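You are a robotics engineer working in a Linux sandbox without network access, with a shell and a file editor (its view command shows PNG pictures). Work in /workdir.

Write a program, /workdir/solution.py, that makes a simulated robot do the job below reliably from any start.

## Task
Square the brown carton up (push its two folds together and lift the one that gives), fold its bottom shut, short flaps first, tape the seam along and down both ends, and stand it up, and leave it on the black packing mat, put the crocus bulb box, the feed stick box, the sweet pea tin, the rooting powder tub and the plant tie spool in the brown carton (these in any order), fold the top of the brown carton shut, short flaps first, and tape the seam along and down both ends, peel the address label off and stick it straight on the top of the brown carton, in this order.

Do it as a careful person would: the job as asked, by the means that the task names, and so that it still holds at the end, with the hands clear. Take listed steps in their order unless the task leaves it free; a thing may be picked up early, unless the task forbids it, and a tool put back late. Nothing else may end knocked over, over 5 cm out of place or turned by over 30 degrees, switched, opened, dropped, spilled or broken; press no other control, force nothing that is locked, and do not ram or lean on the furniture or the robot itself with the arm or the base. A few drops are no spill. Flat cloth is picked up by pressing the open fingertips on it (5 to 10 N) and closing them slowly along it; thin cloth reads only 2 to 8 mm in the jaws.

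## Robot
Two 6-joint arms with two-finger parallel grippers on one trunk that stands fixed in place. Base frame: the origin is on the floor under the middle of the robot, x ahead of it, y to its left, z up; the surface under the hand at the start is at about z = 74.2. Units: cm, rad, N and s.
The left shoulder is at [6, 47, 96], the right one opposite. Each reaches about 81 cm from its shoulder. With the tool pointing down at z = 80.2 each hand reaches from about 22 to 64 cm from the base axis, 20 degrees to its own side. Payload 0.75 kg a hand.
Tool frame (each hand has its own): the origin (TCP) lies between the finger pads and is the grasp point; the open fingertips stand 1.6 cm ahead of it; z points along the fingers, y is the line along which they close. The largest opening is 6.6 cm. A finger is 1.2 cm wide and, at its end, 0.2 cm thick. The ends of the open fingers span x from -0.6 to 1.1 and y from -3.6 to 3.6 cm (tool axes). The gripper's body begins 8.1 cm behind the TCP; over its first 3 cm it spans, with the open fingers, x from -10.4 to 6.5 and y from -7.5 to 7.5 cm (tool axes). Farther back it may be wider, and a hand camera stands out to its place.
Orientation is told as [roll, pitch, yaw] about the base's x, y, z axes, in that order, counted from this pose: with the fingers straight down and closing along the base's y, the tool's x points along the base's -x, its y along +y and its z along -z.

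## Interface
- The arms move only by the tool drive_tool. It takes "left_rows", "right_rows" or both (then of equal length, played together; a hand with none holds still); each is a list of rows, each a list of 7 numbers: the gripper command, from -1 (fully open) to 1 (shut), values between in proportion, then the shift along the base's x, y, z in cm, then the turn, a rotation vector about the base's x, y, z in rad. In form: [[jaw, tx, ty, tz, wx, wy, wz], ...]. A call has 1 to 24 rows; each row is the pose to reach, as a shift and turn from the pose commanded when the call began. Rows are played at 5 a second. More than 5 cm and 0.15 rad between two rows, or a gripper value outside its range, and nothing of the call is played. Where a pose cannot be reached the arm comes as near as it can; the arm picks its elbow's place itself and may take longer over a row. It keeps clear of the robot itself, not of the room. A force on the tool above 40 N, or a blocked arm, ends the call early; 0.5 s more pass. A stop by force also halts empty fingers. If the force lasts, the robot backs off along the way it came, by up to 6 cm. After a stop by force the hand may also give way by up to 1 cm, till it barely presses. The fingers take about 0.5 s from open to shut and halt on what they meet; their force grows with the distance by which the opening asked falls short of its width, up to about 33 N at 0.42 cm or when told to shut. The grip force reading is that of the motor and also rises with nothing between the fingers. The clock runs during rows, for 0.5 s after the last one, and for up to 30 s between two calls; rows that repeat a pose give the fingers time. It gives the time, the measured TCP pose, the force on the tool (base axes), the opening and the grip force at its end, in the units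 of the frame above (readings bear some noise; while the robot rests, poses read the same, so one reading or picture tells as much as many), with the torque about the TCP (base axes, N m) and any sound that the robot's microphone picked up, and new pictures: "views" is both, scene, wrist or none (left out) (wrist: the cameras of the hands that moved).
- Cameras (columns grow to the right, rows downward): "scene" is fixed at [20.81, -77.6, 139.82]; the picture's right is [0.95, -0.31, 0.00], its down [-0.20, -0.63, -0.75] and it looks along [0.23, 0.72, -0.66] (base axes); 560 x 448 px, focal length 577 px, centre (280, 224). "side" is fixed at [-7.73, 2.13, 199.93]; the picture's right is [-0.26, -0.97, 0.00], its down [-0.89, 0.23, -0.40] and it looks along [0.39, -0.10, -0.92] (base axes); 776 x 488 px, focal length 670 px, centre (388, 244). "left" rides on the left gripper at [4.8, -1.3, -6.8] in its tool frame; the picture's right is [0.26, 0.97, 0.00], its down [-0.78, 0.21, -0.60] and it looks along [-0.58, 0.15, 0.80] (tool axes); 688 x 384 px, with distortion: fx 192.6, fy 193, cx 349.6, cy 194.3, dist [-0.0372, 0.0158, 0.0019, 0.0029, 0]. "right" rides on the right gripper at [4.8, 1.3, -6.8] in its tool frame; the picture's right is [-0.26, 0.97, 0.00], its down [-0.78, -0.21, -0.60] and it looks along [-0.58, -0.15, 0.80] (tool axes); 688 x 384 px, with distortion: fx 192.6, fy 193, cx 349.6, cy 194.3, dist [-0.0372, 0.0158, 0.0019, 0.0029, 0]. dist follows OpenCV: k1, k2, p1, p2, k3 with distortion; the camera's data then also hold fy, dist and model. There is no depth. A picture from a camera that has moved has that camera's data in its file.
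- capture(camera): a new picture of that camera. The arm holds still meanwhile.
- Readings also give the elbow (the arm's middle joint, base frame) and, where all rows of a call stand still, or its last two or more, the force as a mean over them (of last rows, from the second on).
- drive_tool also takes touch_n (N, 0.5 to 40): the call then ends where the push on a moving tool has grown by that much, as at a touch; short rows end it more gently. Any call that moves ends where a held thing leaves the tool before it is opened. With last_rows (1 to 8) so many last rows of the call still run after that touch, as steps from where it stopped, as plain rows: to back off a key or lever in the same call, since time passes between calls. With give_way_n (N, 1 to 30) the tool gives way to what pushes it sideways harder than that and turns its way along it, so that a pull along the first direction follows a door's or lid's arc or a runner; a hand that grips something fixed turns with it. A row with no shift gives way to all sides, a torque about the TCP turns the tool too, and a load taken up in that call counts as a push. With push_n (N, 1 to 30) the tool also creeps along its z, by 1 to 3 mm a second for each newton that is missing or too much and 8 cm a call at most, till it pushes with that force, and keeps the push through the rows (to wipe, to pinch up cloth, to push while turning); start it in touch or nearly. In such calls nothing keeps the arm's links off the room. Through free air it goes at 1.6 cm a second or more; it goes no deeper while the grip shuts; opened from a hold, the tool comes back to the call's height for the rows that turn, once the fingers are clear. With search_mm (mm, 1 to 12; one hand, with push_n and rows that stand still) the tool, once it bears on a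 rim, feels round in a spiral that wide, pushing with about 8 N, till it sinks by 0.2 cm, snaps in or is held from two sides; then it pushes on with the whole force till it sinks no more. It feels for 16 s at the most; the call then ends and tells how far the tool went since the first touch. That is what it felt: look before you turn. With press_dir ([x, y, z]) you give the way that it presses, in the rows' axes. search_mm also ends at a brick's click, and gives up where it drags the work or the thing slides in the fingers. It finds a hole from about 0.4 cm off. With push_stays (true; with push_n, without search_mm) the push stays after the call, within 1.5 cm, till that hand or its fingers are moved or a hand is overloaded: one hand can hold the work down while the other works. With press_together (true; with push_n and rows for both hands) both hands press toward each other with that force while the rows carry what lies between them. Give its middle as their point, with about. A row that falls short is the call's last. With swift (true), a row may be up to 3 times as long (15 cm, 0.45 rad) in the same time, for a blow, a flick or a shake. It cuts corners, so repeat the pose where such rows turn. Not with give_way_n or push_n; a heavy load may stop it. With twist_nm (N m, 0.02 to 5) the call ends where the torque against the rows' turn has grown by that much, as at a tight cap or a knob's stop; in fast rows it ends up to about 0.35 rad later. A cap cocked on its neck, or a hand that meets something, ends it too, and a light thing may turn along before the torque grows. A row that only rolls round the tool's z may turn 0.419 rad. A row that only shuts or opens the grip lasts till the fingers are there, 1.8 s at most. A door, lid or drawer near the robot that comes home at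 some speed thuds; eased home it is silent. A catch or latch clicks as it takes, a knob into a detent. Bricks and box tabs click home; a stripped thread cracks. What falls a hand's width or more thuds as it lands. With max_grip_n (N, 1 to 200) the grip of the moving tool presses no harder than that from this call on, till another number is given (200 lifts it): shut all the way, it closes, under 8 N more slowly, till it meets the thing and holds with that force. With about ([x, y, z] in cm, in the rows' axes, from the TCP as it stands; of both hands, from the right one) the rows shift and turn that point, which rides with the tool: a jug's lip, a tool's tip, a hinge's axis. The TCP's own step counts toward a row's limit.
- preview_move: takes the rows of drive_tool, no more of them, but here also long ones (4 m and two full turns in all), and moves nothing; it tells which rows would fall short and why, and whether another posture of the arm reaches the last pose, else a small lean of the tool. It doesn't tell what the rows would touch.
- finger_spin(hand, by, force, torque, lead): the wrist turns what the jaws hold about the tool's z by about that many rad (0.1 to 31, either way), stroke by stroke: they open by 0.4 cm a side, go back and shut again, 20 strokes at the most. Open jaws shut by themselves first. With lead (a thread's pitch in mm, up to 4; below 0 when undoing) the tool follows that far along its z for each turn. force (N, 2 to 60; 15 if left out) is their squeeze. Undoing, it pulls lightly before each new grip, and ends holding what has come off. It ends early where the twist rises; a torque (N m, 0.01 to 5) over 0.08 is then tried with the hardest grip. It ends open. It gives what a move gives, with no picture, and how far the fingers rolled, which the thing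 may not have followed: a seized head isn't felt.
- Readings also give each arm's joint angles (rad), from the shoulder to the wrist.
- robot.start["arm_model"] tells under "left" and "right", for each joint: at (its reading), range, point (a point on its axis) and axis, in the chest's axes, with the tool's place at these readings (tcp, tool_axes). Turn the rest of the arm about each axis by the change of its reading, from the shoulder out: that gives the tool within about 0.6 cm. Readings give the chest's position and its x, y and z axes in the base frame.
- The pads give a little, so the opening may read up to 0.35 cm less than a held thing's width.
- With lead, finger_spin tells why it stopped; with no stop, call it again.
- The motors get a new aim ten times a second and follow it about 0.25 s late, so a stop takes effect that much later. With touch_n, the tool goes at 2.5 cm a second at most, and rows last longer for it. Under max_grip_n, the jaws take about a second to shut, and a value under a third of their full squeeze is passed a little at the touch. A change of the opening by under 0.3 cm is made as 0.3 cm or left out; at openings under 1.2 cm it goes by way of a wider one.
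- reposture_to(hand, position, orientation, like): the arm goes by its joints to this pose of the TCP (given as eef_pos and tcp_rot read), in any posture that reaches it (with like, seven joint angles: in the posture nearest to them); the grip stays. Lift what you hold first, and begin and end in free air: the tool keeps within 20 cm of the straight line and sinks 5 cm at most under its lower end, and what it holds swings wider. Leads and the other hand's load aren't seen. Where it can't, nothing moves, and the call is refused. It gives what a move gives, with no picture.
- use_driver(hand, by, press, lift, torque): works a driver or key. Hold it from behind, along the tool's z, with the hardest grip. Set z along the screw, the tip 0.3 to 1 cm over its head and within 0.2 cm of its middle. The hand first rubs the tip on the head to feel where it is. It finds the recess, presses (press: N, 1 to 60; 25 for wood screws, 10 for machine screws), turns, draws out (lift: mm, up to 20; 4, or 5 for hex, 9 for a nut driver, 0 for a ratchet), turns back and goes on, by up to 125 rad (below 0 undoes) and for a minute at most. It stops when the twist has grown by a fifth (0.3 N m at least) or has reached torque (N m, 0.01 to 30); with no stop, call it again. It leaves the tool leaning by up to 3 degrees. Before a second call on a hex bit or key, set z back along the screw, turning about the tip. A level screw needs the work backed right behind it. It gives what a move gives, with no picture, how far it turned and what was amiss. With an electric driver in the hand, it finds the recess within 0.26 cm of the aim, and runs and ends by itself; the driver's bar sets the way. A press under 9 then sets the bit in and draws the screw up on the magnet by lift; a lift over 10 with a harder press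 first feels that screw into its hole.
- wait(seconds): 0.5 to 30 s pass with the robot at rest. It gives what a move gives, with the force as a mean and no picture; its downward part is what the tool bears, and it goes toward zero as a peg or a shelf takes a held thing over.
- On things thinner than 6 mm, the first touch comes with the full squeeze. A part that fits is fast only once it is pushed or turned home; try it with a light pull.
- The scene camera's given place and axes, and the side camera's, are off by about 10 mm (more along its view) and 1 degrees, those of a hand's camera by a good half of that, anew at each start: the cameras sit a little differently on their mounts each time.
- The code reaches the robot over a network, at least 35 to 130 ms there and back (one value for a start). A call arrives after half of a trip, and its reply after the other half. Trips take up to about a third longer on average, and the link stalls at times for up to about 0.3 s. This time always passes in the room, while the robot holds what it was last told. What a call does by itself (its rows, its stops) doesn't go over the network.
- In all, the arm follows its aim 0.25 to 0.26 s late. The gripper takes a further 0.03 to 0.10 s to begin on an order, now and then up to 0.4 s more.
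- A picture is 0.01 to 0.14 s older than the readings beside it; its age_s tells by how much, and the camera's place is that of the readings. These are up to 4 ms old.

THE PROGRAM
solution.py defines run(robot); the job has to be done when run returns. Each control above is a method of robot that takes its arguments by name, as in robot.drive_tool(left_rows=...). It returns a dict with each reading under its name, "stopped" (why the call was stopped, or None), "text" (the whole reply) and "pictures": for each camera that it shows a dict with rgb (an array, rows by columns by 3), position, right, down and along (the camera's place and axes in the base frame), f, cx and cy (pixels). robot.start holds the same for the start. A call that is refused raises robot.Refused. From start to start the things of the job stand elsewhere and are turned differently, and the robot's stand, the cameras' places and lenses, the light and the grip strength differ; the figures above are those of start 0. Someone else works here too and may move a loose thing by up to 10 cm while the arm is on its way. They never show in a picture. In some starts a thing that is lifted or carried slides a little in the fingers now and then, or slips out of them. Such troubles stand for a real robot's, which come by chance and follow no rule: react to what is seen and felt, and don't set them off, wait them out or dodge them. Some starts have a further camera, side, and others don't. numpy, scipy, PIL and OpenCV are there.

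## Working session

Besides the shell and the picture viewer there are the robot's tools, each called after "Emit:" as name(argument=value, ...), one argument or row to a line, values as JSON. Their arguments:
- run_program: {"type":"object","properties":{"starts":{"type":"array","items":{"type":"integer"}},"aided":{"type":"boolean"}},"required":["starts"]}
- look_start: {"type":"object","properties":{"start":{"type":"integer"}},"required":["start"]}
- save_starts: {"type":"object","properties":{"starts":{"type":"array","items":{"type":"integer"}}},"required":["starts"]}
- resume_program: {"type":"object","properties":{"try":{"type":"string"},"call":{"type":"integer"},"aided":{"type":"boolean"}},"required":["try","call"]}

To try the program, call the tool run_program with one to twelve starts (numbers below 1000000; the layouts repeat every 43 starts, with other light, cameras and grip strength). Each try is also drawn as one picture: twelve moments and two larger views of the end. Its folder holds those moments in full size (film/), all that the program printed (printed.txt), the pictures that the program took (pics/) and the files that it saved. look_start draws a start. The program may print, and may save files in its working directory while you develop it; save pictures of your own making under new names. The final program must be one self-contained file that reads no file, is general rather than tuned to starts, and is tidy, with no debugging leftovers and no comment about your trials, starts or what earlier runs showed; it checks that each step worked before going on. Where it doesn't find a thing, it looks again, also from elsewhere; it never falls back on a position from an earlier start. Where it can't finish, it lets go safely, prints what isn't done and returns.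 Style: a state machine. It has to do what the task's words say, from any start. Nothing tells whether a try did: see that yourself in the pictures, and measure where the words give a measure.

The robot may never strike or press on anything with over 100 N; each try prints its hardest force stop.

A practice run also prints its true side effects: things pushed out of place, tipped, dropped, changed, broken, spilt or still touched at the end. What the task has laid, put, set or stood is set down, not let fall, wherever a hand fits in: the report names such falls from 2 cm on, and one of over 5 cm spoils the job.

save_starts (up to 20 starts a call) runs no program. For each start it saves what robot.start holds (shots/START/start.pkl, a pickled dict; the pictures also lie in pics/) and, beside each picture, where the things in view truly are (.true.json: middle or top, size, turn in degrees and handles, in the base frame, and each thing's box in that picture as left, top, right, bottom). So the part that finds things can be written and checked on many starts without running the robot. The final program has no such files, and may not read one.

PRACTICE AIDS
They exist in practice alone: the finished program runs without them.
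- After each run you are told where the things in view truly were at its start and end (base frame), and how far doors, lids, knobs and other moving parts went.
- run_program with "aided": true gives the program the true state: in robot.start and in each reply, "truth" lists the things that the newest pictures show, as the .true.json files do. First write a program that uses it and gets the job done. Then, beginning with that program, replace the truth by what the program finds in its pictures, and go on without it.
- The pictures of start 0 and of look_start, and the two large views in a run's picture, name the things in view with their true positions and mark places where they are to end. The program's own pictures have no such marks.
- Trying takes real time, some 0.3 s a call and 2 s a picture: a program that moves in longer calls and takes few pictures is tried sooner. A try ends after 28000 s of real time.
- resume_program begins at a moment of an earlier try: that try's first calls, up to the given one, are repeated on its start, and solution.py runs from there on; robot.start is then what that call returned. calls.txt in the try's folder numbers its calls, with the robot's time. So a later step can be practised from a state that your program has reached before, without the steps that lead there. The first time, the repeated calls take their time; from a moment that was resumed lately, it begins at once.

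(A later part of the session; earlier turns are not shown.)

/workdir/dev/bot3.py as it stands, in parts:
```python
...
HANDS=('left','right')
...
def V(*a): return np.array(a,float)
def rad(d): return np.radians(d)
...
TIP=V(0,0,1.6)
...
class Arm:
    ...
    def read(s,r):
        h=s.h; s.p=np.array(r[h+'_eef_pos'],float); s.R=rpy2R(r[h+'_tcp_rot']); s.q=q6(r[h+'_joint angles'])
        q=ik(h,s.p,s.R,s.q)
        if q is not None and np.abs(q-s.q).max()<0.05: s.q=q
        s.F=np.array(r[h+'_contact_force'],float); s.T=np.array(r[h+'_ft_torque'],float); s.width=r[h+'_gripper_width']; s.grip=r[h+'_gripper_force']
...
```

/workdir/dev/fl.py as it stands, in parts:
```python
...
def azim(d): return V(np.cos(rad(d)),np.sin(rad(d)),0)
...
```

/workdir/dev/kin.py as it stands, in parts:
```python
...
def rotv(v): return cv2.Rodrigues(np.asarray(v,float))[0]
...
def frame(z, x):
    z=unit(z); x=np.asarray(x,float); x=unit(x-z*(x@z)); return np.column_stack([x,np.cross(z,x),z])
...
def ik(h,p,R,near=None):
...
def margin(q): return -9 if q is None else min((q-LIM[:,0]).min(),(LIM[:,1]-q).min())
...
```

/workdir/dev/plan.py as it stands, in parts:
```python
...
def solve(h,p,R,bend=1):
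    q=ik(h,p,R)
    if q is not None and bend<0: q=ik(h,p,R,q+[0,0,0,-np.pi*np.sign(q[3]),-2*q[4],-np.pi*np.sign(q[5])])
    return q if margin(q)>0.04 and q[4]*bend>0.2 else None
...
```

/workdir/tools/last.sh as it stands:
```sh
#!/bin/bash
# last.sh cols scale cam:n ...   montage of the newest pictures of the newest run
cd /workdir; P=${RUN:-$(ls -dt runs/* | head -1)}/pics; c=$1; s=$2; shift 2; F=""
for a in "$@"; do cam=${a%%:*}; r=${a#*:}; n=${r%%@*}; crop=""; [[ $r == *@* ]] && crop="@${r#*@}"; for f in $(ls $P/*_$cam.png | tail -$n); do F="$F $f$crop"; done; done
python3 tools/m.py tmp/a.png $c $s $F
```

```bash
cd /workdir; cat dev/plan.py dev/sq.py dev/fl.py dev/gun.py dev/tp.py dev/e36.py dev/wrap.py
```

```text
class Box:
    def __init__(s,centre,size,R=np.eye(3),round=False):
        s.c,s.half,s.R,s.round=np.array(centre,float),np.array(size,float)/2,R,round
    def dist(s,P):
        Q=np.abs((P-s.c)@s.R)
        d=np.stack([np.hypot(Q[...,0],Q[...,1])-s.half[0],Q[...,2]-s.half[2]],-1) if s.round else Q-s.half
        return np.linalg.norm(np.maximum(d,0),axis=-1)+np.minimum(d.max(-1),0)
BODY=np.array([[x,y,-9.8,1.8] for x in (-2,2) for y in (-5.9,-3,0,3,5.9)]+[[-5.3,0,-11.5,2.6],[-8,1,-11,2.6],[-8,-1,-11,2.6],[4.6,0,-8.6,2.1],[0,0,-13,3.2],[0,0,-16.5,3.2],[0,0,-20,3.6]])
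FINGER=np.array([[0,.2,1.0,.7],[-.1,.55,-.8,1.1],[-.3,1.0,-3.2,1.7],[-.5,1.4,-6.2,2.2]])
def hand_balls(width):
    f=FINGER+[0,width/2,0,0]
    return np.vstack([f,f*[1,-1,1,1],BODY])
def arm_balls(h,q,hand):
    p,F,_,pt=fk(h,q,True); k=np.linspace(0,1,7)[1:,None]
    links=np.vstack([pt[3]+(pt[2]-pt[3])*k,pt[2]+(pt[0]-pt[2])*k[:4]])
    return np.vstack([np.c_[p+hand[:,:3]@F.T,hand[:,3]],np.c_[links,np.full(len(links),3.6)]])
def solve(h,p,R,bend=1):
    q=ik(h,p,R)
    if q is not None and bend<0: q=ik(h,p,R,q+[0,0,0,-np.pi*np.sign(q[3]),-2*q[4],-np.pi*np.sign(q[5])])
    return q if margin(q)>0.04 and q[4]*bend>0.2 else None
class Planner:
    def __init__(s,a,boxes,balls,width):
        s.a,s.boxes,s.other=a,boxes,balls
        s.hand=np.vstack([hand_balls(width),a.held])
    def clear(s,qs):
        B=np.array([arm_balls(s.a.h,q,s.hand) for q in qs]); P,r=B[...,:3],B[...,3]
        d=[(x.dist(P)-r).min(1) for x in s.boxes]
        d.append((np.linalg.norm(P[:,:,None]-s.other[:,:3],axis=-1)-r[...,None]-s.other[:,3]).min((1,2))-1.0)
        return np.array(d).T
    def ok(s,qs): return qs is not None and (s.clear(qs)>s.need).all()
    def joints(s,q0,q1):
        return np.linspace(q0,q1,int(np.abs((q1-q0)*[1,1,1,.5,.6,.4]).max()/0.05)+2)
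    def straight(s,q0,q1):
        (p0,Ra),(p1,Rb)=fk(s.a.h,q0),fk(s.a.h,q1); w=logR(Rb@Ra.T); qs=[q0]
        for t in np.linspace(0,1,int(max(norm(p1-p0)/2,norm(w)/0.08))+2)[1:]:
            q=ik(s.a.h,p0+(p1-p0)*t,rotv(w*t)@Ra,qs[-1])
            if margin(q)<0.02 or q[4]*np.sign(q0[4])<0.2 or np.abs(q-qs[-1]).max()>0.25: return None
            qs.append(q)
        return np.array(qs) if np.abs(qs[-1]-q1).max()<0.01 else None
    def link(s,q0,q1):
        for way in (s.straight,s.joints):
            qs=way(q0,q1)
            if s.ok(qs): return qs
    def route(s,q0,q1,gap=2.0):
        s.need=np.minimum(gap,s.clear([q0,q1]).min(0)-0.15)
        qs=s.link(q0,q1)
        if qs is not None: return qs
        rng=np.random.default_rng(0); ends=[[q0[None]],[q1[None]]]; found=[]
        for i in range(600):
            tree,other=ends[i%2],ends[1-i%2]; stem=tree[rng.integers(len(tree))]
            t=rng.uniform(0,0.6)*(rng.random()<0.7); p,R=fk(s.a.h,stem[-1]+t*(other[0][0]-stem[-1]))
            q=solve(s.a.h,p+(rng.normal(size=3)+[0,0,0.8])*rng.uniform(2,9),rotv(rng.normal(size=3)*0.15)@R,np.sign(q0[4]))
            if q is None or not s.ok([q]): continue
            leg=s.link(stem[-1],q)
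            if leg is None: continue
            tree.append(np.vstack([stem,leg[1:]]))
            for far in [other[0],min(other,key=lambda v:norm(v[-1]-q))]:
                leg=s.link(q,far[-1])
                if leg is not None:
                    qs=np.vstack([tree[-1],leg[1:],far[::-1][1:]]); found.append(qs[::-1] if i%2 else qs); break
            if len(found)>=4: break
        if not found: raise Unreachable('no way for the %s arm'%s.a.h)
        qs=min(found,key=len)
        for i in range(12):
            j,k=sorted(rng.integers(len(qs),size=2))
            leg=s.link(qs[j],qs[k]) if k>j+3 else None
            if leg is not None and len(leg)<=k-j: qs=np.vstack([qs[:j],leg,qs[k+1:]])
        return qs
def timed(h,qs,speed=1.0):
    P=[fk(h,q) for q in qs]
    d=[max(norm(b[0]-a[0])/4.0,norm(logR(b[1]@a[1].T))/0.125,np.abs(v).max()/0.16)/speed for a,b,v in zip(P,P[1:],np.diff(qs,axis=0))]
    t=np.r_[0,np.cumsum(d)]; w=np.r_[0.5,np.ones(int(t[-1])),0.6,0.25]; ts=np.cumsum(w)/w.sum()*t[-1]
    return [fk(h,np.array([np.interp(x,t,qs[:,j]) for j in range(6)])) for x in ts]
def travel(b,goals,skip=(),speed=1.0,gap=2.0,**kw):
    """goals: {arm:(point,R,off,jaw)}"""
    boxes=[x for k,x in b.world.items() if k not in skip]; routes={}; at={a:a.gq for a in (b.L,b.R)}; hands={}
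    for a,(p,R,off,jaw) in goals.items():
        q=solve(a.h,p-R@off,R,np.sign(a.gq[4]))
        if q is None: raise Unreachable('%s %s %s'%(a.h,p,ik(a.h,p-R@off,R)))
        o=b.R if a is b.L else b.L; jaw=a.jaw if jaw is None else jaw
        pl=Planner(a,boxes,arm_balls(o.h,at[o],np.vstack([hand_balls(o.width),o.held])),max(a.width,3.3*(1-jaw))); hands[a]=pl.hand
        routes[a]=[(jaw,*x) for x in timed(a.h,pl.route(ik(a.h,*a.goal,a.gq),q,gap),speed)]; at[a]=q
    if len(routes)==2:
        n=max(map(len,routes.values())); B=[np.array([arm_balls(a.h,v[3],hands[a]) for v in a.plan(r+r[-1:]*(n-len(r)))]) for a,r in routes.items()]
        d=np.linalg.norm(B[0][:,:,None,:3]-B[1][:,None,:,:3],axis=-1)-B[0][:,:,None,3]-B[1][:,None,:,3]
        if d.min()>min(4,d[0].min()-0.2,d[-1].min()-0.2): return b.play(routes,**kw)
    return all(b.play({a:r},**kw) for a,r in routes.items())
def reposture(b,a,p,R,bend):
    q=solve(a.h,p,R,bend)
    if q is None: raise Unreachable('reposture %s'%ik(a.h,p,R))
    b.keep(); b.take(b.r.reposture_to(hand=a.h,position=p.tolist(),orientation=R2rpy(R).tolist(),like=[q[0],q[1],0.0,*map(float,q[2:])]))
    print(b.last['text'][:100],b.last['clock'],a.q,q,a.p-p)
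    a.aim=(p,R); a.gq=a.q.copy(); a.goal=(a.p,a.R); a.side=np.zeros(6); a.bias=np.zeros(6); a.lost=True
def room(mat):
    m=V(mat[0],mat[1],0)
    return dict(table=Box(V(60,0,64.1),(200,300,20.2)),platform=Box(V(0,0,72),(41,120,20)),pole=Box(V(-8,0,120),(10,10,90)),
        planter=Box(m+V(18.5,48,124),(26,26,50),round=True),card=Box(m+V(31,14,85),(22,42,24)),printer=Box(m+V(24,-10,78),(16,14,8.5)))
EL,ER=V(0.6,0,1.6),V(0,-3.3,1.6)
def lean(Rc,sign,deg,x): return Rc@frame([0,sign*np.sin(rad(deg)),-np.cos(rad(deg))],x)
def pop(b):
    L,R=b.L,b.R
    b.snap('side')
    t=b.T('brown carton'); a=rad(t['yaw']+90); Rc=Rz(a); c=V(*t['centre'][:2],74.2)
    u=Rc@Y; v=Rc@X
    RL=lean(Rc,-1,18,-Y); RR=lean(Rc,1,14,-X)
    tipL=c+u*11.6; tipR=c-u*27.0
    b.play({L:L.line([(tipL+4*Z,RL)],jaw=-0.6,off=EL),R:R.line([(tipR+4*Z,RR)],jaw=-1,off=ER)})
    b.play({L:L.line([(tipL+1.2*Z,RL)],1,off=EL),R:R.line([(tipR+1.0*Z,RR)],1,off=ER)}); b.settle([L,R])
    b.feel(L,-Z,2,EL); b.feel(R,-Z,2,ER); z0=L.at(EL)[2]-0.37,R.at(ER)[2]-0.05
    b.go(L,V(*tipL[:2],z0[0]+0.39),off=EL,fix=2,tol=0.08)
    b.go(R,V(*tipR[:2],z0[1]+0.87),off=ER,fix=2,tol=0.08)
    gap=lambda:(L.at(EL)-R.at(ER))@u
    while gap()>37.5: b.rel(R,0.4*u,off=ER,step=0.2)
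    A=L.at(EL); C=R.at(ER)
    def squeeze(d,lift):
        eL=A-L.at(EL); eR=C+lift*Z-R.at(ER)
        eL=eL-u*(eL@u); eR=eR-u*(eR@u); eL[2]=0
        return b.both(-d*1.3*u+0.6*eL,d*0.7*u+0.6*eR,0.5,free=False)
    b.both(-0.3*u,0.7*u,0.2,free=False)
    b.rel(R,2.5*Z+0.1*u,step=0.5,free=False)
    for i in range(20):
        ok=squeeze(0.2,2.5)
        if not ok or b.wall()>4 or norm(L.F)>35 or norm(R.F)>35: break
    return Rc,A,z0
def erect(b,Rc,z0):
    L,R=b.L,b.R; u=Rc@Y
    A=L.at(EL); B=A-22*u; B[2]=z0[1]+0.35
    def arc(t,r=15): return B+r*(-u*np.cos(rad(t))+Z*np.sin(rad(t)))
    def say(t): print(b.n,t,b.wall(),R.at(ER)-arc(t),R.F)
    b.play({L:L.line([(A-0.8*u-0.2*Z,None)],0.4,off=EL),R:R.line([(arc(25)+0.8*u,None)],0.6,off=ER)},free=False)
    b.play({L:L.line([(A-0.2*u,None)],0.4,off=EL),R:R.line([(arc(t)+0.3*u,None) for t in range(30,71,5)],2,off=ER)},free=False); say(70)
    ts=np.linspace(70,92,9)[1:]
    b.play({L:L.line([(A-0.2*u,lean(Rc,-1,38,-Y))],off=EL,rstep=0.05),R:R.line([(arc(t)-0.3*Z*(t-70)/22,lean(Rc,1,14-8*(t-70)/22,-X)) for t in ts]+[(arc(92)-1.3*Z,None)],2,off=ER)},free=False); say(92)
    b.play({L:L.line([(A+4*u+4*Z,None),(A+18*u+18*Z,None)],off=EL)})
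    b.play({R:R.line([(arc(t)-dz*Z,None) for t,dz in ((100,1.3),(110,1.1),(120,0.9),(132,0.8))],1,off=ER)},free=False); say(132)
    b.wait(6)
    b.play({R:R.line([(arc(t)-dz*Z,None) for t,dz in ((120,0.2),(110,0),(100,-0.3))]+[(arc(90)-u+3*Z,None),(arc(90)-12*u+8*Z,None)],2,off=ER)}); say(90)
def flip(b):
    L,R=b.L,b.R
    b.snap('side')
    w=V(*b.T('brown carton back wall')['centre']); Rc=Rz(rad(b.T('brown carton')['yaw']+90))
    R1=Rc@frame(X,-Y); g=w+Rc@V(-5.4,0,0)
    b.go(R,V(24,-25,100),R1,off=O,jaw=-0.8)
    b.go(R,g+Rc@V(-10.5,0,2.2),off=O,say=1); b.snap('right'); b.play({R:R.line([(g+Rc@V(-4,0,2.0),None),(g-2*Rc@X,None),(g,None)],2)}); b.settle([R])
    b.go(R,jaw=1,hold=2,free=False,say=1); b.snap('right')
    R2=frame(-Z,-X)
    b.play({R:R.line([(g+V(0,0,6),None),(V(34,-8,101),Rc@Ry(rad(35))@frame(X,-Y)),(V(39,-15,101),R2),(V(39,-15,94),R2)],2.5)}); b.snap('scene','side'); b.show()
    b.go(R,V(39,-15,92.8),off=O,fix=1); b.show(); b.go(R,V(39,-15,92.2),off=O,free=False,say=1); b.show()
    b.go(R,jaw=0,hold=2,free=False); b.rel(R,12*Z); b.snap('scene','side','right'); b.show()
def cframe(b,yaw):
    b.snap('side','scene') if False else b.snap('side')
    ws={n:b.T('brown carton %s wall'%n) for n in ('left','right','back')}; ws['front']=b.T('brown carton')
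    if ws['left'] and ws['right'] and ws['left']['centre'][2]>77: l,r=V(*ws['left']['centre']),V(*ws['right']['centre']); c=(l+r)/2; e=unit((l-r)*[1,1,0])
    elif ws['back'] and ws['front'] and ws['back']['centre'][2]>77: c=(V(*ws['back']['centre'])+ws['front']['centre'])/2; e=Rz(rad(ws['front']['yaw']))@X
    else: print('no truth'); return b.mem['c']
    e=e*np.sign(e@Rz(rad(yaw))@X)
    return c+5*Z,e,np.cross(Z,e)
def leaning(out,deg,x): return frame(-Z*np.cos(rad(deg))-out*np.sin(rad(deg)),x)
def onflap(h,out,t,r,Rt,deep=0):
    m=out*np.cos(rad(t))+Z*np.sin(rad(t))
    return h+r*(-out*np.sin(rad(t))+Z*np.cos(rad(t)))+(0.6*abs(Rt[:,0]@m)+0.18-deep)*m
def azim(d): return V(np.cos(rad(d)),np.sin(rad(d)),0)
def fold(b,a,h,out,xdir,swing=O,lean=42,short=True,hold=3,dbg=False):
    al=rad(28); face=-out*np.cos(al)+Z*np.sin(al); Rv=rotv(np.cross(Z,swing))@frame(-Z,xdir); N=7 if short else 13
    def Rt(l): return rotv(np.cross(out,Z)*rad(l))@Rv
    off=V(0,-np.sign(Rv[:,1]@out)*3.5,1.6)
    def P(i,u): return h-out*i+Z*u
    def edge(t,f,up=0): return P(7.5*np.sin(rad(t)),7.5*np.cos(rad(t))+up)-2.5*face,None,-N*f*(Z+0.2*out)
    def run(wps,tag):
        b.play({a:a.line(wps,1.0,off=off)},free=False)
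        if dbg: b.snap('side'); b.show(tag); print(a.at(off)-a.want(off),a.felt())
    travel(b,{a:(edge(-5,0,3)[0],Rt(lean),off,-1)})
    b.go(a,edge(0,0,1)[0],off=off,fix=1)
    run([edge(0,0),edge(2,0.8),edge(12,1)],12); run([edge(20,1),edge(30,0.8)],30)
    run([edge(t,0.6) for t in (40,50,60)],60)
    run([(P(5.4,1.5),Rt(lean*0.7),-N*0.7*Z),(P(5.4,0.7),Rt(10 if short else 25)),(P(5.4,0.1),Rt(0 if short else 20))],90)
    if short:
        b.play({a:a.line([(P(4.2,-3.0),rotv(np.cross(Z,xdir)*rad(10))@Rv)],1.5,off=off)},free=False); b.jaws({a:jaw_for(2.1)})
        if dbg: b.snap('side'); b.show('squeezed')
    b.wait(hold)
    if short: b.jaws({a:jaw_for(5.5)}); b.rel(a,12*Z,F=O)
    else: b.play({a:a.line([(P(3.5,3.5),None,O),(P(3,7),Rt(30)),(P(7,10),Rt(40))],2,off=off)})
def press_both(b,c,e,n,at=-5,lean=40,N=18):
    L=b.L; Rt=leaning(-e,lean,Z); p=c+at*e+0.55*Z
    travel(b,{L:(p+8*Z,Rt,TIP,-1)},skip=('carton',))
    b.go(L,p+5*Z,step=1.5,free=False); b.go(L,p,F=-N*Z,step=1,free=False,say=1); print(L.felt())
def gunR(th,travel=-X):
    gx=-np.sin(rad(th))*travel-np.cos(rad(th))*Z; gy=np.sin(rad(th))*Z-np.cos(rad(th))*travel
    return np.column_stack([gx,gy,np.cross(gx,gy)])
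G2T=np.diag([1.0,-1.0,-1.0])
def gstate(b):
    t=b.T('red tape gun'); return t and (t['centre'],t['yaw'],t['tilt'],t['handles'])
def rollup(roller,Rg,R1,s0):
    w=logR(R1@Rg.T); path=[]
    for s in np.linspace(s0,1,17):
        Rk=rotv(w*s)@Rg; gz=Rk[:,2]
        path.append((V(*roller[:2],74.1+1.2*np.sqrt(1-gz[2]**2)),Rk@G2T))
    return path
def takegun(b,e,gxg=-18.6):
    R=b.R; t=b.T('red tape gun') or dict(centre=[42.9,-35.8],yaw=5)
    Rg=Rz(rad(t['yaw'])); roller=V(*t['centre'][:2],76.9)+Rg@V(14.15,-5.05,0)
    g=roller+Rg@V(gxg,3.36,-0.9); Rt=Rg@Rx(rad(9))@G2T
    travel(b,{R:(g+24*Z,R0,O,-0.3)}); reposture(b,R,g+20*Z,Rt,-1)
    b.go(R,g+8*Z,Rt,off=O); b.go(R,g+3*Z,off=O,fix=1); b.go(R,g,off=O,step=1,fix=1,say=1)
    b.jaws({R:1},2)
    off=G2T.T@(Rg.T@(roller-R.p)); foot=off+V(0,0,2.9); b.mem['off']=off; b.mem['gun']=(roller,Rg)
    R1=gunR(10,-e); path=rollup(roller,Rg,R1,0.12)
    R.load=(0.002,V(8.6,-0.6,-0.9))
    b.play({R:R.line(path,off=foot)},free=False)
    R.load=(0.005,V(8.6,-0.6,-0.9))
    b.go(R,V(*roller[:2],80),R1@G2T,off=foot,say=1)
    R.held=np.array([[18.6,3.36,-.9,3.2],[15,1,-.9,3.5],[8.1,-2.3,-.9,6.2],[-4.9,0,-.9,2.5],[-9,0,-.9,2]]); R.point=off
    return off
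def look(b,a,target,frm,up=Z,jaw=-1):
    d=unit(np.array(target)-frm); R=frame(d,up); R=R@Ry(rad(17))
    b.go(a,frm-R@V(4.8,-1.3 if a.h=='left' else 1.3,-6.8),R,off=O,jaw=jaw)
def gunner(b):
    L,R=b.L,b.R; c,e,n=b.mem['c']; off=b.mem['off']
    def W(s,z,th,fe=0,fz=0): return c+s*e+z*Z,gunR(th,-e)@G2T,fe*e+fz*Z
    def run(wps,*cams,step=1.0,free=False):
        b.play({R:R.line(wps,step,0.08,off=off)},free=free); b.snap(*cams); d=R.at(off)-c
        g=gstate(b); tr=''
        if g:
            v=V(*g[3][0])-g[0]; th=np.degrees(np.arctan2(-v@e,v[2]))-10.2; p=g[0]+gunR(th,-e)@V(14.15,-5.05,0)-c; tr=V(p@e,p@n,p[2],th)
        t=b.T('brown carton inside'); k=t and V(*t['top'])-c
        print(b.n,'s,n,z',V(d@e,d@n,d[2]),'true',tr,'F',R.F,'w',R.width,'carton',t and (V(k@e,k@n),t['yaw']))
    return W,run
def main(b):
    L,R=b.L,b.R
    c,e,n=b.mem['c']=cframe(b,-45); print(c,e)
    b.world['carton']=Box(c-8.6*Z,(23,16,18.3),np.column_stack([e,n,Z]))
    off=takegun(b,e); W,run=gunner(b); run([W(0,0,0)][:0]+[(None,None)],'scene')
    travel(b,{R:(*W(15.5,-4.5,-10)[:2],off,None)}); b.settle([R],off); run([(None,None)],'scene',free=True)
    run([W(13.3,-4.5,-10),W(13.1,-4.5,-10,-3)],'scene')
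    run([W(13.1,1.5,-10,-3),W(12.3,2.6,-10,-3,2),W(10,2.4,-10,-1,0),W(9,2.0,-10,0,-6),W(3,2.0,-5,0,-6)],'scene')
    b.go(L,F=O,free=False); b.rel(L,3*Z-e); b.snap('left'); b.show()
    Rt=leaning(azim(80),45,Z); p=c+1*e+4*n+0.55*Z
    travel(b,{L:(p+azim(80)*10+10*Z,Rt,TIP,1)},skip=('carton',))
    run([W(-3,1.9,10,0,-6),W(-9,1.8,45,0,-6)],'scene','left'); b.show()
    b.go(L,p+1.5*Z); b.go(L,p,F=-12*Z,free=False)
    run([W(-11.35,1.8,55,0,-4),W(-12.6,1.3,60,0,-2),W(-12.8,0,65,2,0),W(-12.55,-1,65,3,0)],'scene')
    run([W(-12.55,-5.5,65,3,0)],'scene','side')
    for th in (50,40,32,24): run([W(-12.55-max(0,(36-th)*0.05),-5.5,th,3,0)],'scene')
    run([W(-14,-5.5,24),W(-19,-4,24)],'scene','side',free=True); b.show()
import pickle,base64,traceback,sys,types
_m=types.ModuleType('solmod'); _m.__dict__.update(globals()); sys.modules['solmod']=_m
for _v in list(globals().values()):
    if isinstance(_v,type) and _v.__module__==__name__: _v.__module__='solmod'
def run(robot):
    b=Bot(robot); b.mem={}; b.states={}
    if RESUME:
        n,arms,b.mem=pickle.loads(base64.b64decode(RESUME)); b.n=n
        for h in arms: b.arm[h].__dict__.update(arms[h])
    b.world=b.mem.setdefault('world',{})
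    try: main(b)
    except Exception as e: print('Traceback',type(e).__name__,e,[(f.name,f.lineno) for f in traceback.extract_tb(e.__traceback__)][1:])
    b.keep(); pickle.dump(b.states,open('states.pkl','wb'))
```

```bash
cd /workdir; cat runs/057_start21/printed.txt; tail -5 runs/057_start21/calls.txt; tools/last.sh 3 1 scene:6; cp tmp/a.png tmp/b.png;  tools/last.sh 2 1 side:2 left:2; cat tools/m.py tools/dry.py
```

```text
[37.65 -9.9  91.8 ] [ 0.69 -0.72 -0.  ]
clock: 185.4
left_eef_pos: [33.4, -5.34, 93.89]
left_tcp_rot: [-0.005, 0.7, 2.337]
left_contact_forc 185.4 [ 0.18 -0.02  1.96 -2.97 -1.2   0.03] [ 0.18 -0.02  1.95 -2.97 -1.21  0.03] [-0.53  0.1  -0.64]
#121 right at [ 38.62 -37.8   75.97] err [ 0.01  0.07 -0.03] [ 0. -0. -0.] F [1.3 0.4 4.1] w 4.28
#125 right at [ 57.23 -39.58  79.45] err [-0.21  0.01 -0.55] [ 0.  1. -0.] F [ -0.6   1.1 -10. ] w 2.07
127 s,n,z [ 34.99  -9.31 -11.91] true [ 33.49  -9.01 -12.4    7.65] F [ 0.3  0.6 -8.5] w 2.07 carton (array([0.32, 0.04]), 134.0)
133 s,n,z [15.51  0.01 -4.39] true [ 13.93   0.06  -4.64 -12.34] F [-4.3 -1.  -5.7] w 2.07 carton (array([ 0.39, -0.03]), 134.0)
  ++ 134 {'heard': 'rip'}
135 s,n,z [13.87 -0.08 -4.51] true [ 12.83  -0.03  -4.98 -10.63] F [11.4 -2.9 -5.7] w 2.07 carton (array([ 0.39, -0.03]), 134.0)
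  ++ 136 {'heard': 'rip, rip, rip'}
137 s,n,z [ 3.32 -0.05  1.91] true [ 2.24  0.12  1.65 -5.96] F [5.6 2.6 2.8] w 2.05 carton (array([ 0.39, -0.03]), 134.0)
  ++ 138 {'heard': 'rip'}
#140  _carton [43.4, -4.8, 86.8] y134 t90 bbf:90 bw:92 fbf:88 lbf:90 rbf:90 rtf:0 rw:87
  ++ 143 {'heard': 'rip, rip, rip, rip'}
  ++ 144 {'heard': 'rip'}
146 s,n,z [-9.11  0.25  1.78] true [-9.52  0.19  1.71 42.04] F [ 0.5 -7.9  2.5] w 2.07 carton (array([0.32, 0.18]), 134.0)
#146  _carton [43.5, -4.7, 86.8] y134 t90 bbf:90 fbf:88 ftf:0 lbf:90 lw:87 rbf:89 rw:87
150 s,n,z [-12.11   0.16  -0.84] true [-12.53   0.06  -1.09  63.18] F [-1.9  2.2  0. ] w 2.05 carton (array([0.39, 0.11]), 134.0)
153 s,n,z [-11.96   0.08  -5.24] true [-12.64   0.06  -5.59  62.6 ] F [-1.7  3.5 -0.6] w 2.05 carton (array([0.39, 0.11]), 134.0)
155 s,n,z [-11.78  -0.09  -5.97] true [-12.56   0.04  -6.26  49.24] F [-2.5 10.3 -9.1] w 2.07 carton (array([0.39, 0.11]), 134.0)
  ++ 156 {'heard': 'snap'}
157 s,n,z [-11.91  -0.08  -5.87] true [-12.92   0.01  -6.17  39.1 ] F [-2.   9.9 -6.9] w 2.07 carton (array([0.39, 0.11]), 134.0)
159 s,n,z [-12.57   0.01  -5.53] true [-13.64  -0.04  -5.83  30.92] F [-3.5 10.5 -4.7] w 2.07 carton (array([0.39, 0.11]), 134.0)
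161 s,n,z [-13.01   0.15  -5.22] true [-14.24  -0.3   -5.4   22.65] F [-3.  10.4 -3.2] w 2.07 carton (array([0.39, 0.11]), 134.0)
164 s,n,z [-19.05  -0.02  -3.97] true [-20.29  -0.39  -4.02  20.58] F [ 0.8 -9.1 -3.3] w 2.07 carton (array([0.39, 0.11]), 134.0)
#164  _carton [43.5, -4.7, 86.8] y134 t90 bbf:90 bw:92 fbf:88 lbf:90 lw:87 rbf:89 rw:87
160 249.2 s drive_tool
161 249.3 s capture
162 251.4 s drive_tool
163 251.6 s capture
164 251.7 s capture
#!/usr/bin/env python3
# m.py out.png cols scale files...
import sys,cv2,numpy as np,os
out,n,sc=sys.argv[1],int(sys.argv[2]),float(sys.argv[3])
ims=[]
for f in sys.argv[4:]:
    crop=None
    if '@' in f: f,c=f.split('@'); crop=[int(v) for v in c.split(',')]
    im=cv2.imread(f)
    if crop: im=im[crop[1]:crop[3],crop[0]:crop[2]]
    im=cv2.resize(im,None,fx=sc,fy=sc,interpolation=cv2.INTER_CUBIC if sc>1 else cv2.INTER_AREA)
    cv2.putText(im,os.path.basename(f)[:-4],(5,18),0,0.6,(0,255,255),2); ims.append(im)
H=max(i.shape[0] for i in ims);W=max(i.shape[1] for i in ims)
rows=(len(ims)+n-1)//n
M=np.zeros((rows*H,n*W,3),np.uint8)
for k,i in enumerate(ims): M[k//n*H:k//n*H+i.shape[0],k%n*W:k%n*W+i.shape[1]]=i
cv2.imwrite(out,M)
import sys,pickle,os,importlib.util,numpy as np,json,glob,base64
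os.chdir('/workdir/tmp')
spec=importlib.util.spec_from_file_location('sol','/workdir/solution.py'); S=importlib.util.module_from_spec(spec); spec.loader.exec_module(S)
st=int(sys.argv[1]) if len(sys.argv)>1 else 21
start=pickle.load(open('/workdir/shots/%d/start.pkl'%st,'rb'))
truth={}
for f in glob.glob('/workdir/shots/%d/pics/*.true.json'%st):
    d=json.load(open(f)); d=d if isinstance(d,list) else d.get('things',d)
    for t in d: truth[t['name']]=t
class Rob:
    class Refused(Exception): pass
    def __init__(s):
        s.start=dict(start); s.start['truth']=list(truth.values()); s.r={k:v for k,v in s.start.items() if k!='pictures'}; s.r['stopped']=None; s.t=0
        s.pose={h:(np.array(start[h+'_eef_pos']),S.rpy2R(start[h+'_tcp_rot'])) for h in S.HANDS}; s.q={h:S.q6(start[h+'_joint angles']) for h in S.HANDS}
        if getattr(S,'RESUME',None):
            n,arms,mem=pickle.loads(base64.b64decode(S.RESUME))
            for h in arms: s.pose[h]=arms[h]['aim']; s.q[h]=arms[h]['q']
    def drive_tool(s,**kw):
        for h in S.HANDS:
            rows=kw.get(h+'_rows')
            if not rows: continue
            p0,R0=s.pose[h]; a=np.zeros(7); k=3 if kw.get('swift') else 1
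            for r in rows:
                r=np.array(r); assert np.linalg.norm(r[1:4]-a[1:4])<=5*k and np.linalg.norm(S.logR(S.rotv(r[4:])@S.rotv(a[4:]).T))<=0.15*k,('row too long',h,r,a); a=r
                p,R=p0+r[1:4],S.rotv(r[4:])@R0; s.q[h]=S.ik(h,p,R,s.q[h])
            s.pose[h]=(p,R); s.r[h+'_eef_pos']=p; s.r[h+'_tcp_rot']=S.R2rpy(R); q=s.q[h]; s.r[h+'_joint angles']=[q[0],q[1],0,*q[2:]]; n=len(rows)
        s.t+=0.2*n+0.6; s.r['clock']=s.t
        return dict(s.r)
    def reposture_to(s,hand,position,orientation,like):
        h=hand; s.pose[h]=(np.array(position),S.rpy2R(orientation)); s.q[h]=S.q6(like); s.r[h+'_eef_pos']=position; s.r[h+'_tcp_rot']=orientation; s.r[h+'_joint angles']=like; s.t+=4
        return dict(s.r)
    def capture(s,camera): 
        r=dict(s.r); r['pictures']={camera:start['pictures'].get(camera,start['pictures']['scene'])}; return r
    def wait(s,seconds): s.t+=seconds; return dict(s.r)
r=Rob()
import io,contextlib
buf=io.StringIO()
with contextlib.redirect_stdout(buf): S.run(r)
o=buf.getvalue(); print(o[o.index('Traceback'):] if 'Traceback' in o else o[-900:] if 'Error' in o or 'Unreach' in o or len(sys.argv)>2 else 'ok','t=%.0f'%r.t)
```

View /workdir/tmp/b.png

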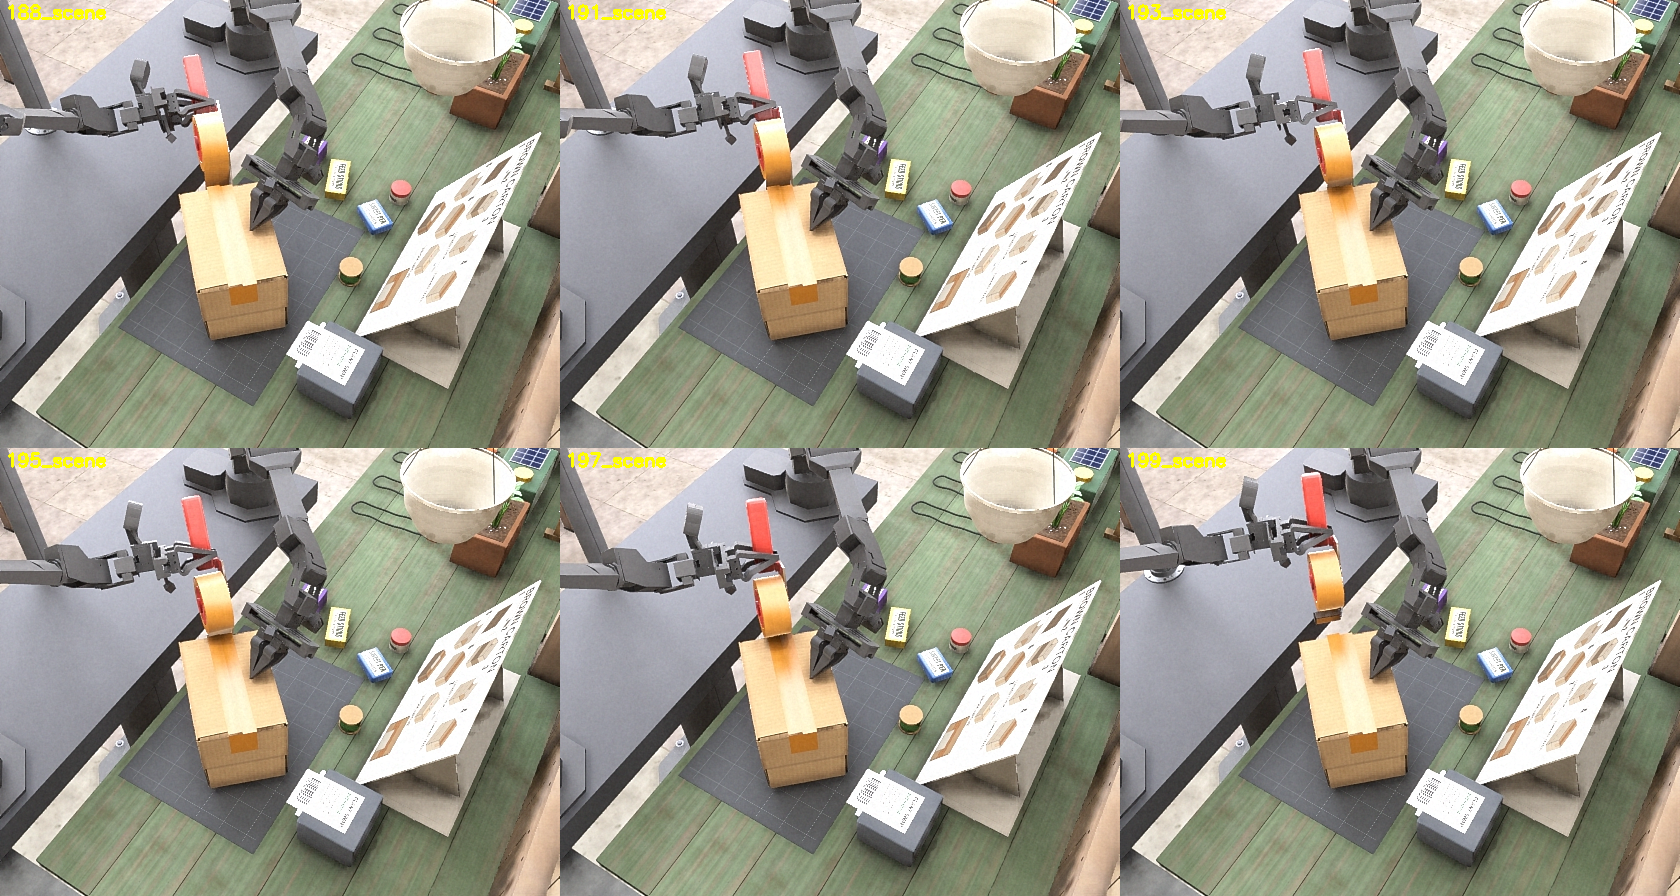

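View /workdir/tmp/a.png

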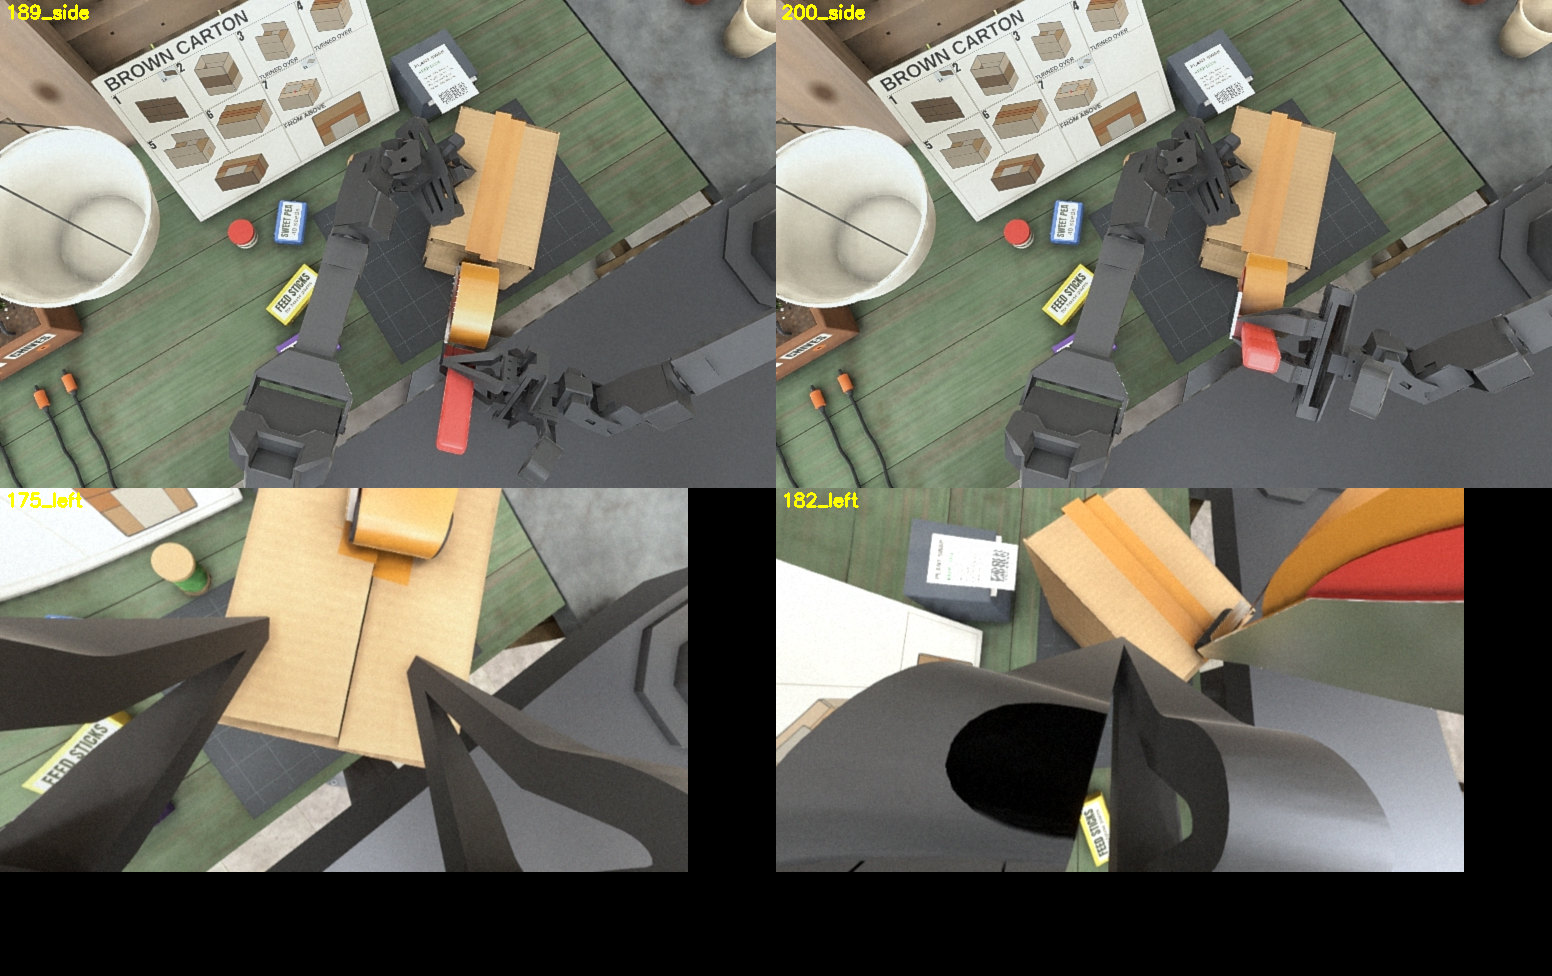

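```bash
cd /workdir; cat tools/ld.py; cat > tmp/f1.py <<'E'
exec(open('/workdir/tools/ld.py').read())
import itertools
def pose(h,C,psi,phi,al,cam):
    e=azim(psi); s=1 if h=='right' else -1; d=-s*e; u=rotv(e*rad(phi))@Z
    R=frame(d*np.cos(rad(al))-u*np.sin(rad(al)),u*cam); return C+s*e*11.35-R@TIP,R
def path(C0,C1,sg,mid,a0,zt):
    out=[]
    for t in np.linspace(0,1,6): out.append((C0+(V(C0[0],C0[1],zt)-C0)*t,-45+(mid+45)*t*t,0,a0))
    for f in np.linspace(0,180,25)[1:]: out.append((V(C0[0],C0[1],zt),mid,sg*f,a0*np.cos(rad(f))))
    for t in np.linspace(1,0,6)[1:]: out.append((C1+(V(C0[0],C0[1],zt)-C1)*t,-45+(mid+45)*t*t,sg*180,-a0))
    return out
for cx,cy in ((38,-10),(42,-24),(38,-5),(42,-5),(38,-24)):
  for mid in (-75,-90,-105):
    for h in HANDS:
      o=[]
      for sg,cam in itertools.product((1,-1),(1,-1)):
        for bend in (1,-1):
            P=[pose(h,*x,cam) for x in path(V(cx,cy,85),V(cx,cy,81.3),sg,mid,30,92)]
            q=solve(h,*P[0],bend)
            if q is None: continue
            qs=[q]
            for p,R in P[1:]:
                q=ik(h,p,R,qs[-1])
                if q is None: break
                qs.append(q)
            if q is None: continue
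            qs=np.array(qs); m=min(margin(q) for q in qs); s4=(qs[:,4]*bend).min()
            if m>0 and s4>0.1: o.append('sg%d cam%d b%d m%.2f q4 %.2f'%(sg,cam,bend,m,s4))
      print(cx,cy,mid,h,o)
E
python3 tmp/f1.py
```

```text
import sys,pickle,glob,importlib.util,numpy as np
spec=importlib.util.spec_from_file_location('sol','/workdir/solution.py'); S=importlib.util.module_from_spec(spec); spec.loader.exec_module(S)
globals().update({k:v for k,v in S.__dict__.items() if not k.startswith('__')})
38 -10 -75 left []
38 -10 -75 right ['sg1 cam1 b1 m0.18 q4 1.18', 'sg1 cam-1 b-1 m0.09 q4 1.18', 'sg-1 cam1 b-1 m0.09 q4 1.18', 'sg-1 cam-1 b1 m0.18 q4 1.18']
38 -10 -90 left []
38 -10 -90 right ['sg1 cam1 b1 m0.18 q4 0.97', 'sg1 cam-1 b-1 m0.09 q4 0.97', 'sg-1 cam1 b-1 m0.09 q4 0.97', 'sg-1 cam-1 b1 m0.18 q4 0.97']
38 -10 -105 left []
38 -10 -105 right ['sg1 cam1 b1 m0.18 q4 0.73', 'sg1 cam-1 b-1 m0.09 q4 0.73', 'sg-1 cam1 b-1 m0.09 q4 0.73', 'sg-1 cam-1 b1 m0.18 q4 0.73']
42 -24 -75 left []
42 -24 -75 right ['sg1 cam1 b1 m0.10 q4 1.46', 'sg-1 cam-1 b1 m0.10 q4 1.46']
42 -24 -90 left []
42 -24 -90 right ['sg1 cam1 b1 m0.10 q4 1.26', 'sg-1 cam-1 b1 m0.10 q4 1.26']
42 -24 -105 left []
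42 -24 -105 right ['sg1 cam1 b1 m0.10 q4 1.08', 'sg-1 cam-1 b1 m0.10 q4 1.08']
38 -5 -75 left []
38 -5 -75 right ['sg1 cam1 b1 m0.11 q4 1.10', 'sg1 cam-1 b-1 m0.10 q4 1.10', 'sg-1 cam1 b-1 m0.10 q4 1.10', 'sg-1 cam-1 b1 m0.11 q4 1.10']
38 -5 -90 left []
38 -5 -90 right ['sg1 cam1 b1 m0.11 q4 0.86', 'sg1 cam-1 b-1 m0.10 q4 0.86', 'sg-1 cam1 b-1 m0.10 q4 0.86', 'sg-1 cam-1 b1 m0.11 q4 0.86']
38 -5 -105 left []
38 -5 -105 right ['sg1 cam1 b1 m0.11 q4 0.62', 'sg1 cam-1 b-1 m0.10 q4 0.62', 'sg-1 cam1 b-1 m0.10 q4 0.62', 'sg-1 cam-1 b1 m0.11 q4 0.62']
42 -5 -75 left []
42 -5 -75 right []
42 -5 -90 left []
42 -5 -90 right []
42 -5 -105 left []
42 -5 -105 right []
38 -24 -75 left []
38 -24 -75 right ['sg1 cam1 b1 m0.26 q4 1.44', 'sg-1 cam-1 b1 m0.26 q4 1.44']
38 -24 -90 left []
38 -24 -90 right ['sg1 cam1 b1 m0.26 q4 1.26', 'sg-1 cam-1 b1 m0.26 q4 1.26']
38 -24 -105 left []
38 -24 -105 right ['sg1 cam1 b1 m0.26 q4 1.10', 'sg-1 cam-1 b1 m0.26 q4 1.10']
```

```bash
cd /workdir; cat >> tmp/f1.py <<'E'
print()
for cx,cy in ((38,-10),(42,-24),(38,-5),(42,-5),(38,-24)):
  for x in path(V(cx,cy,85),V(cx,cy,81.3),1,-90,30,92)[::6]+path(V(cx,cy,85),V(cx,cy,81.3),1,-90,30,92)[-1:]: print(cx,cy,x[1:],ik('left',*pose('left',*x,1)))
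E
python3 tmp/f1.py | tail -35
```

```text
38 -10 (np.float64(-45.0), 0, 30) [ 1.28  0.49  2.01 -2.22  0.54 -0.59]
38 -10 (-90, np.float64(7.5), np.float64(29.74334584121431)) [0.72 0.4  1.84 1.57 0.66 0.97]
38 -10 (-90, np.float64(52.5), np.float64(18.26284287026162)) [ 0.76  0.46  2.04  2.39  0.86 -0.51]
38 -10 (-90, np.float64(97.5), np.float64(-3.915785766601548)) [ 0.62  0.66  1.83  2.03  1.24 -1.13]
38 -10 (-90, np.float64(142.5), np.float64(-23.800600208737052)) [ 0.61  0.6   1.64  1.51  1.1  -1.47]
38 -10 (np.float64(-73.8), 180, -30) [ 0.87  0.35  2.02  2.13  0.43 -2.39]
38 -10 (np.float64(-45.0), 180, -30) [ 1.28  0.59  2.   -2.33  0.6   2.69]
42 -24 (np.float64(-45.0), 0, 30) [ 1.28  0.84  1.28 -1.51  0.43 -1.38]
42 -24 (-90, np.float64(7.5), np.float64(29.74334584121431)) [0.87 0.79 1.14 1.17 0.59 1.55]
42 -24 (-90, np.float64(52.5), np.float64(18.26284287026162)) [ 0.91  0.77  1.41  2.32  0.56 -0.28]
42 -24 (-90, np.float64(97.5), np.float64(-3.915785766601548)) [ 0.79  0.97  1.17  2.    0.97 -0.83]
42 -24 (-90, np.float64(142.5), np.float64(-23.800600208737052)) [ 0.77  1.01  0.84  1.35  1.01 -1.  ]
42 -24 (np.float64(-73.8), 180, -30) [ 0.99  0.71  1.36  1.39  0.26 -1.54]
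42 -24 (np.float64(-45.0), 180, -30) [ 1.28  0.92  1.27 -1.65  0.43  1.93]
38 -5 (np.float64(-45.0), 0, 30) [ 1.23  0.39  2.2  -2.4   0.59 -0.42]
38 -5 (-90, np.float64(7.5), np.float64(29.74334584121431)) [0.62 0.32 1.97 1.58 0.73 0.88]
38 -5 (-90, np.float64(52.5), np.float64(18.26284287026162)) [ 0.65  0.4   2.17  2.3   0.95 -0.52]
38 -5 (-90, np.float64(97.5), np.float64(-3.915785766601548)) [ 0.52  0.61  1.95  1.95  1.32 -1.16]
38 -5 (-90, np.float64(142.5), np.float64(-23.800600208737052)) [ 0.51  0.53  1.77  1.48  1.17 -1.54]
38 -5 (np.float64(-73.8), 180, -30) [ 0.78  0.26  2.17  2.1   0.51 -2.43]
38 -5 (np.float64(-45.0), 180, -30) [ 1.23  0.51  2.19 -2.49  0.67  2.84]
42 -5 (np.float64(-45.0), 0, 30) [ 1.12  0.42  2.14 -2.53  0.53 -0.37]
42 -5 (-90, np.float64(7.5), np.float64(29.74334584121431)) [0.56 0.41 1.83 1.48 0.78 0.97]
42 -5 (-90, np.float64(52.5), np.float64(18.26284287026162)) [ 0.58  0.46  2.04  2.19  0.94 -0.42]
42 -5 (-90, np.float64(97.5), np.float64(-3.915785766601548)) [ 0.47  0.68  1.8   1.89  1.32 -1.07]
42 -5 (-90, np.float64(142.5), np.float64(-23.800600208737052)) [ 0.47  0.62  1.59  1.42  1.22 -1.46]
42 -5 (np.float64(-73.8), 180, -30) [ 0.7   0.33  2.05  1.92  0.54 -2.3 ]
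42 -5 (np.float64(-45.0), 180, -30) [ 1.12  0.53  2.13 -2.62  0.61  2.88]
38 -24 (np.float64(-45.0), 0, 30) [ 1.36  0.81  1.34 -1.54  0.49 -1.3 ]
38 -24 (-90, np.float64(7.5), np.float64(29.74334584121431)) [0.93 0.7  1.3  1.28 0.51 1.45]
38 -24 (-90, np.float64(52.5), np.float64(18.26284287026162)) [ 0.97  0.71  1.54  2.49  0.57 -0.44]
38 -24 (-90, np.float64(97.5), np.float64(-3.915785766601548)) [ 0.85  0.88  1.34  2.11  0.97 -0.95]
38 -24 (-90, np.float64(142.5), np.float64(-23.800600208737052)) [ 0.82  0.88  1.08  1.44  0.95 -1.13]
38 -24 (np.float64(-73.8), 180, -30) [ 1.06  0.64  1.48  1.66  0.2  -1.78]
38 -24 (np.float64(-45.0), 180, -30) [ 1.36  0.89  1.33 -1.66  0.49  1.99]
```

```bash
cd /workdir; cat > tmp/f1.py <<'E'
exec(open('/workdir/tools/ld.py').read())
import itertools
def pose(h,C,psi,phi,al,cam):
    e=azim(psi); s=1 if h=='right' else -1; d=-s*e; u=rotv(e*rad(phi))@Z
    R=frame(d*np.cos(rad(al))-u*np.sin(rad(al)),u*cam); return C+s*e*11.35-R@TIP,R
def path(C0,C1,sg,M,mid,a0):
    out=[]
    for t in np.linspace(0,1,6): out.append((C0+(M-C0)*[t*t,t*t,t],-45+(mid+45)*t*t,0,a0))
    for f in np.linspace(0,180,25)[1:]: out.append((M,mid,sg*f,a0*np.cos(rad(f))))
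    for t in np.linspace(1,0,6)[1:]: out.append((C1+(M-C1)*[t*t,t*t,t],-45+(mid+45)*t*t,sg*180,-a0))
    return out
def score(h,pa,cam,bend):
    P=[pose(h,*x,cam) for x in pa]
    q=solve(h,*P[0],bend)
    if q is None: return -9
    qs=[q]
    for p,R in P[1:]:
        q=ik(h,p,R,qs[-1])
        if q is None: return -9
        qs.append(q)
    qs=np.array(qs); return min(min(margin(q) for q in qs),(qs[:,4]*bend).min()-0.2,qs[:,2].min()-0.6)
for M,mid in ((V(36,-12,94),-45),(V(34,-14,94),-45),(V(34,-10,94),-45),(V(34,-18,94),-45),(V(36,-16,92),-48),(V(35,-12,94),-55)):
  for a0 in (30,40):
    o=[]
    for h in HANDS:
      for sg,cam in itertools.product((1,-1),(1,-1)):
        for bend in (1,-1):
            m=[score(h,path(V(cx,cy,85),V(cx,cy,81.3),sg,M,mid,a0),cam,bend) for cx in (37.5,42) for cy in (-14,-6)]
            if np.median(m)>0 and sg==1: o.append('%s cam%d b%d %s'%(h[0],cam,bend,np.array(m)))
    print(M,mid,a0,o)
E
python3 tmp/f1.py
```

```text
[ 36. -12.  94.] -45 30 ['l cam1 b-1 [0.16 0.16 0.16 0.16]', 'l cam-1 b1 [0.16 0.16 0.16 0.16]']
[ 36. -12.  94.] -45 40 []
[ 34. -14.  94.] -45 30 ['l cam1 b-1 [0.18 0.18 0.18 0.18]', 'l cam-1 b1 [0.18 0.18 0.18 0.18]']
[ 34. -14.  94.] -45 40 []
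[ 34. -10.  94.] -45 30 ['l cam1 b-1 [0.2 0.2 0.2 0.2]', 'l cam-1 b1 [0.2 0.2 0.2 0.2]', 'r cam1 b1 [ 0.03  0.03  0.03 -9.  ]']
[ 34. -10.  94.] -45 40 []
[ 34. -18.  94.] -45 30 ['l cam1 b-1 [0.16 0.16 0.16 0.16]', 'l cam-1 b1 [0.16 0.16 0.16 0.16]']
[ 34. -18.  94.] -45 40 []
[ 36. -16.  92.] -48 30 ['l cam1 b-1 [0.12 0.12 0.12 0.12]', 'l cam-1 b1 [0.11 0.11 0.11 0.11]', 'r cam1 b1 [ 0.  0.  0. -9.]']
[ 36. -16.  92.] -48 40 []
[ 35. -12.  94.] -55 30 ['l cam1 b-1 [0.03 0.03 0.03 0.03]', 'r cam1 b1 [ 0.17  0.15  0.04 -9.  ]']
[ 35. -12.  94.] -55 40 ['r cam1 b1 [ 0.12  0.12  0.12 -0.06]']
```

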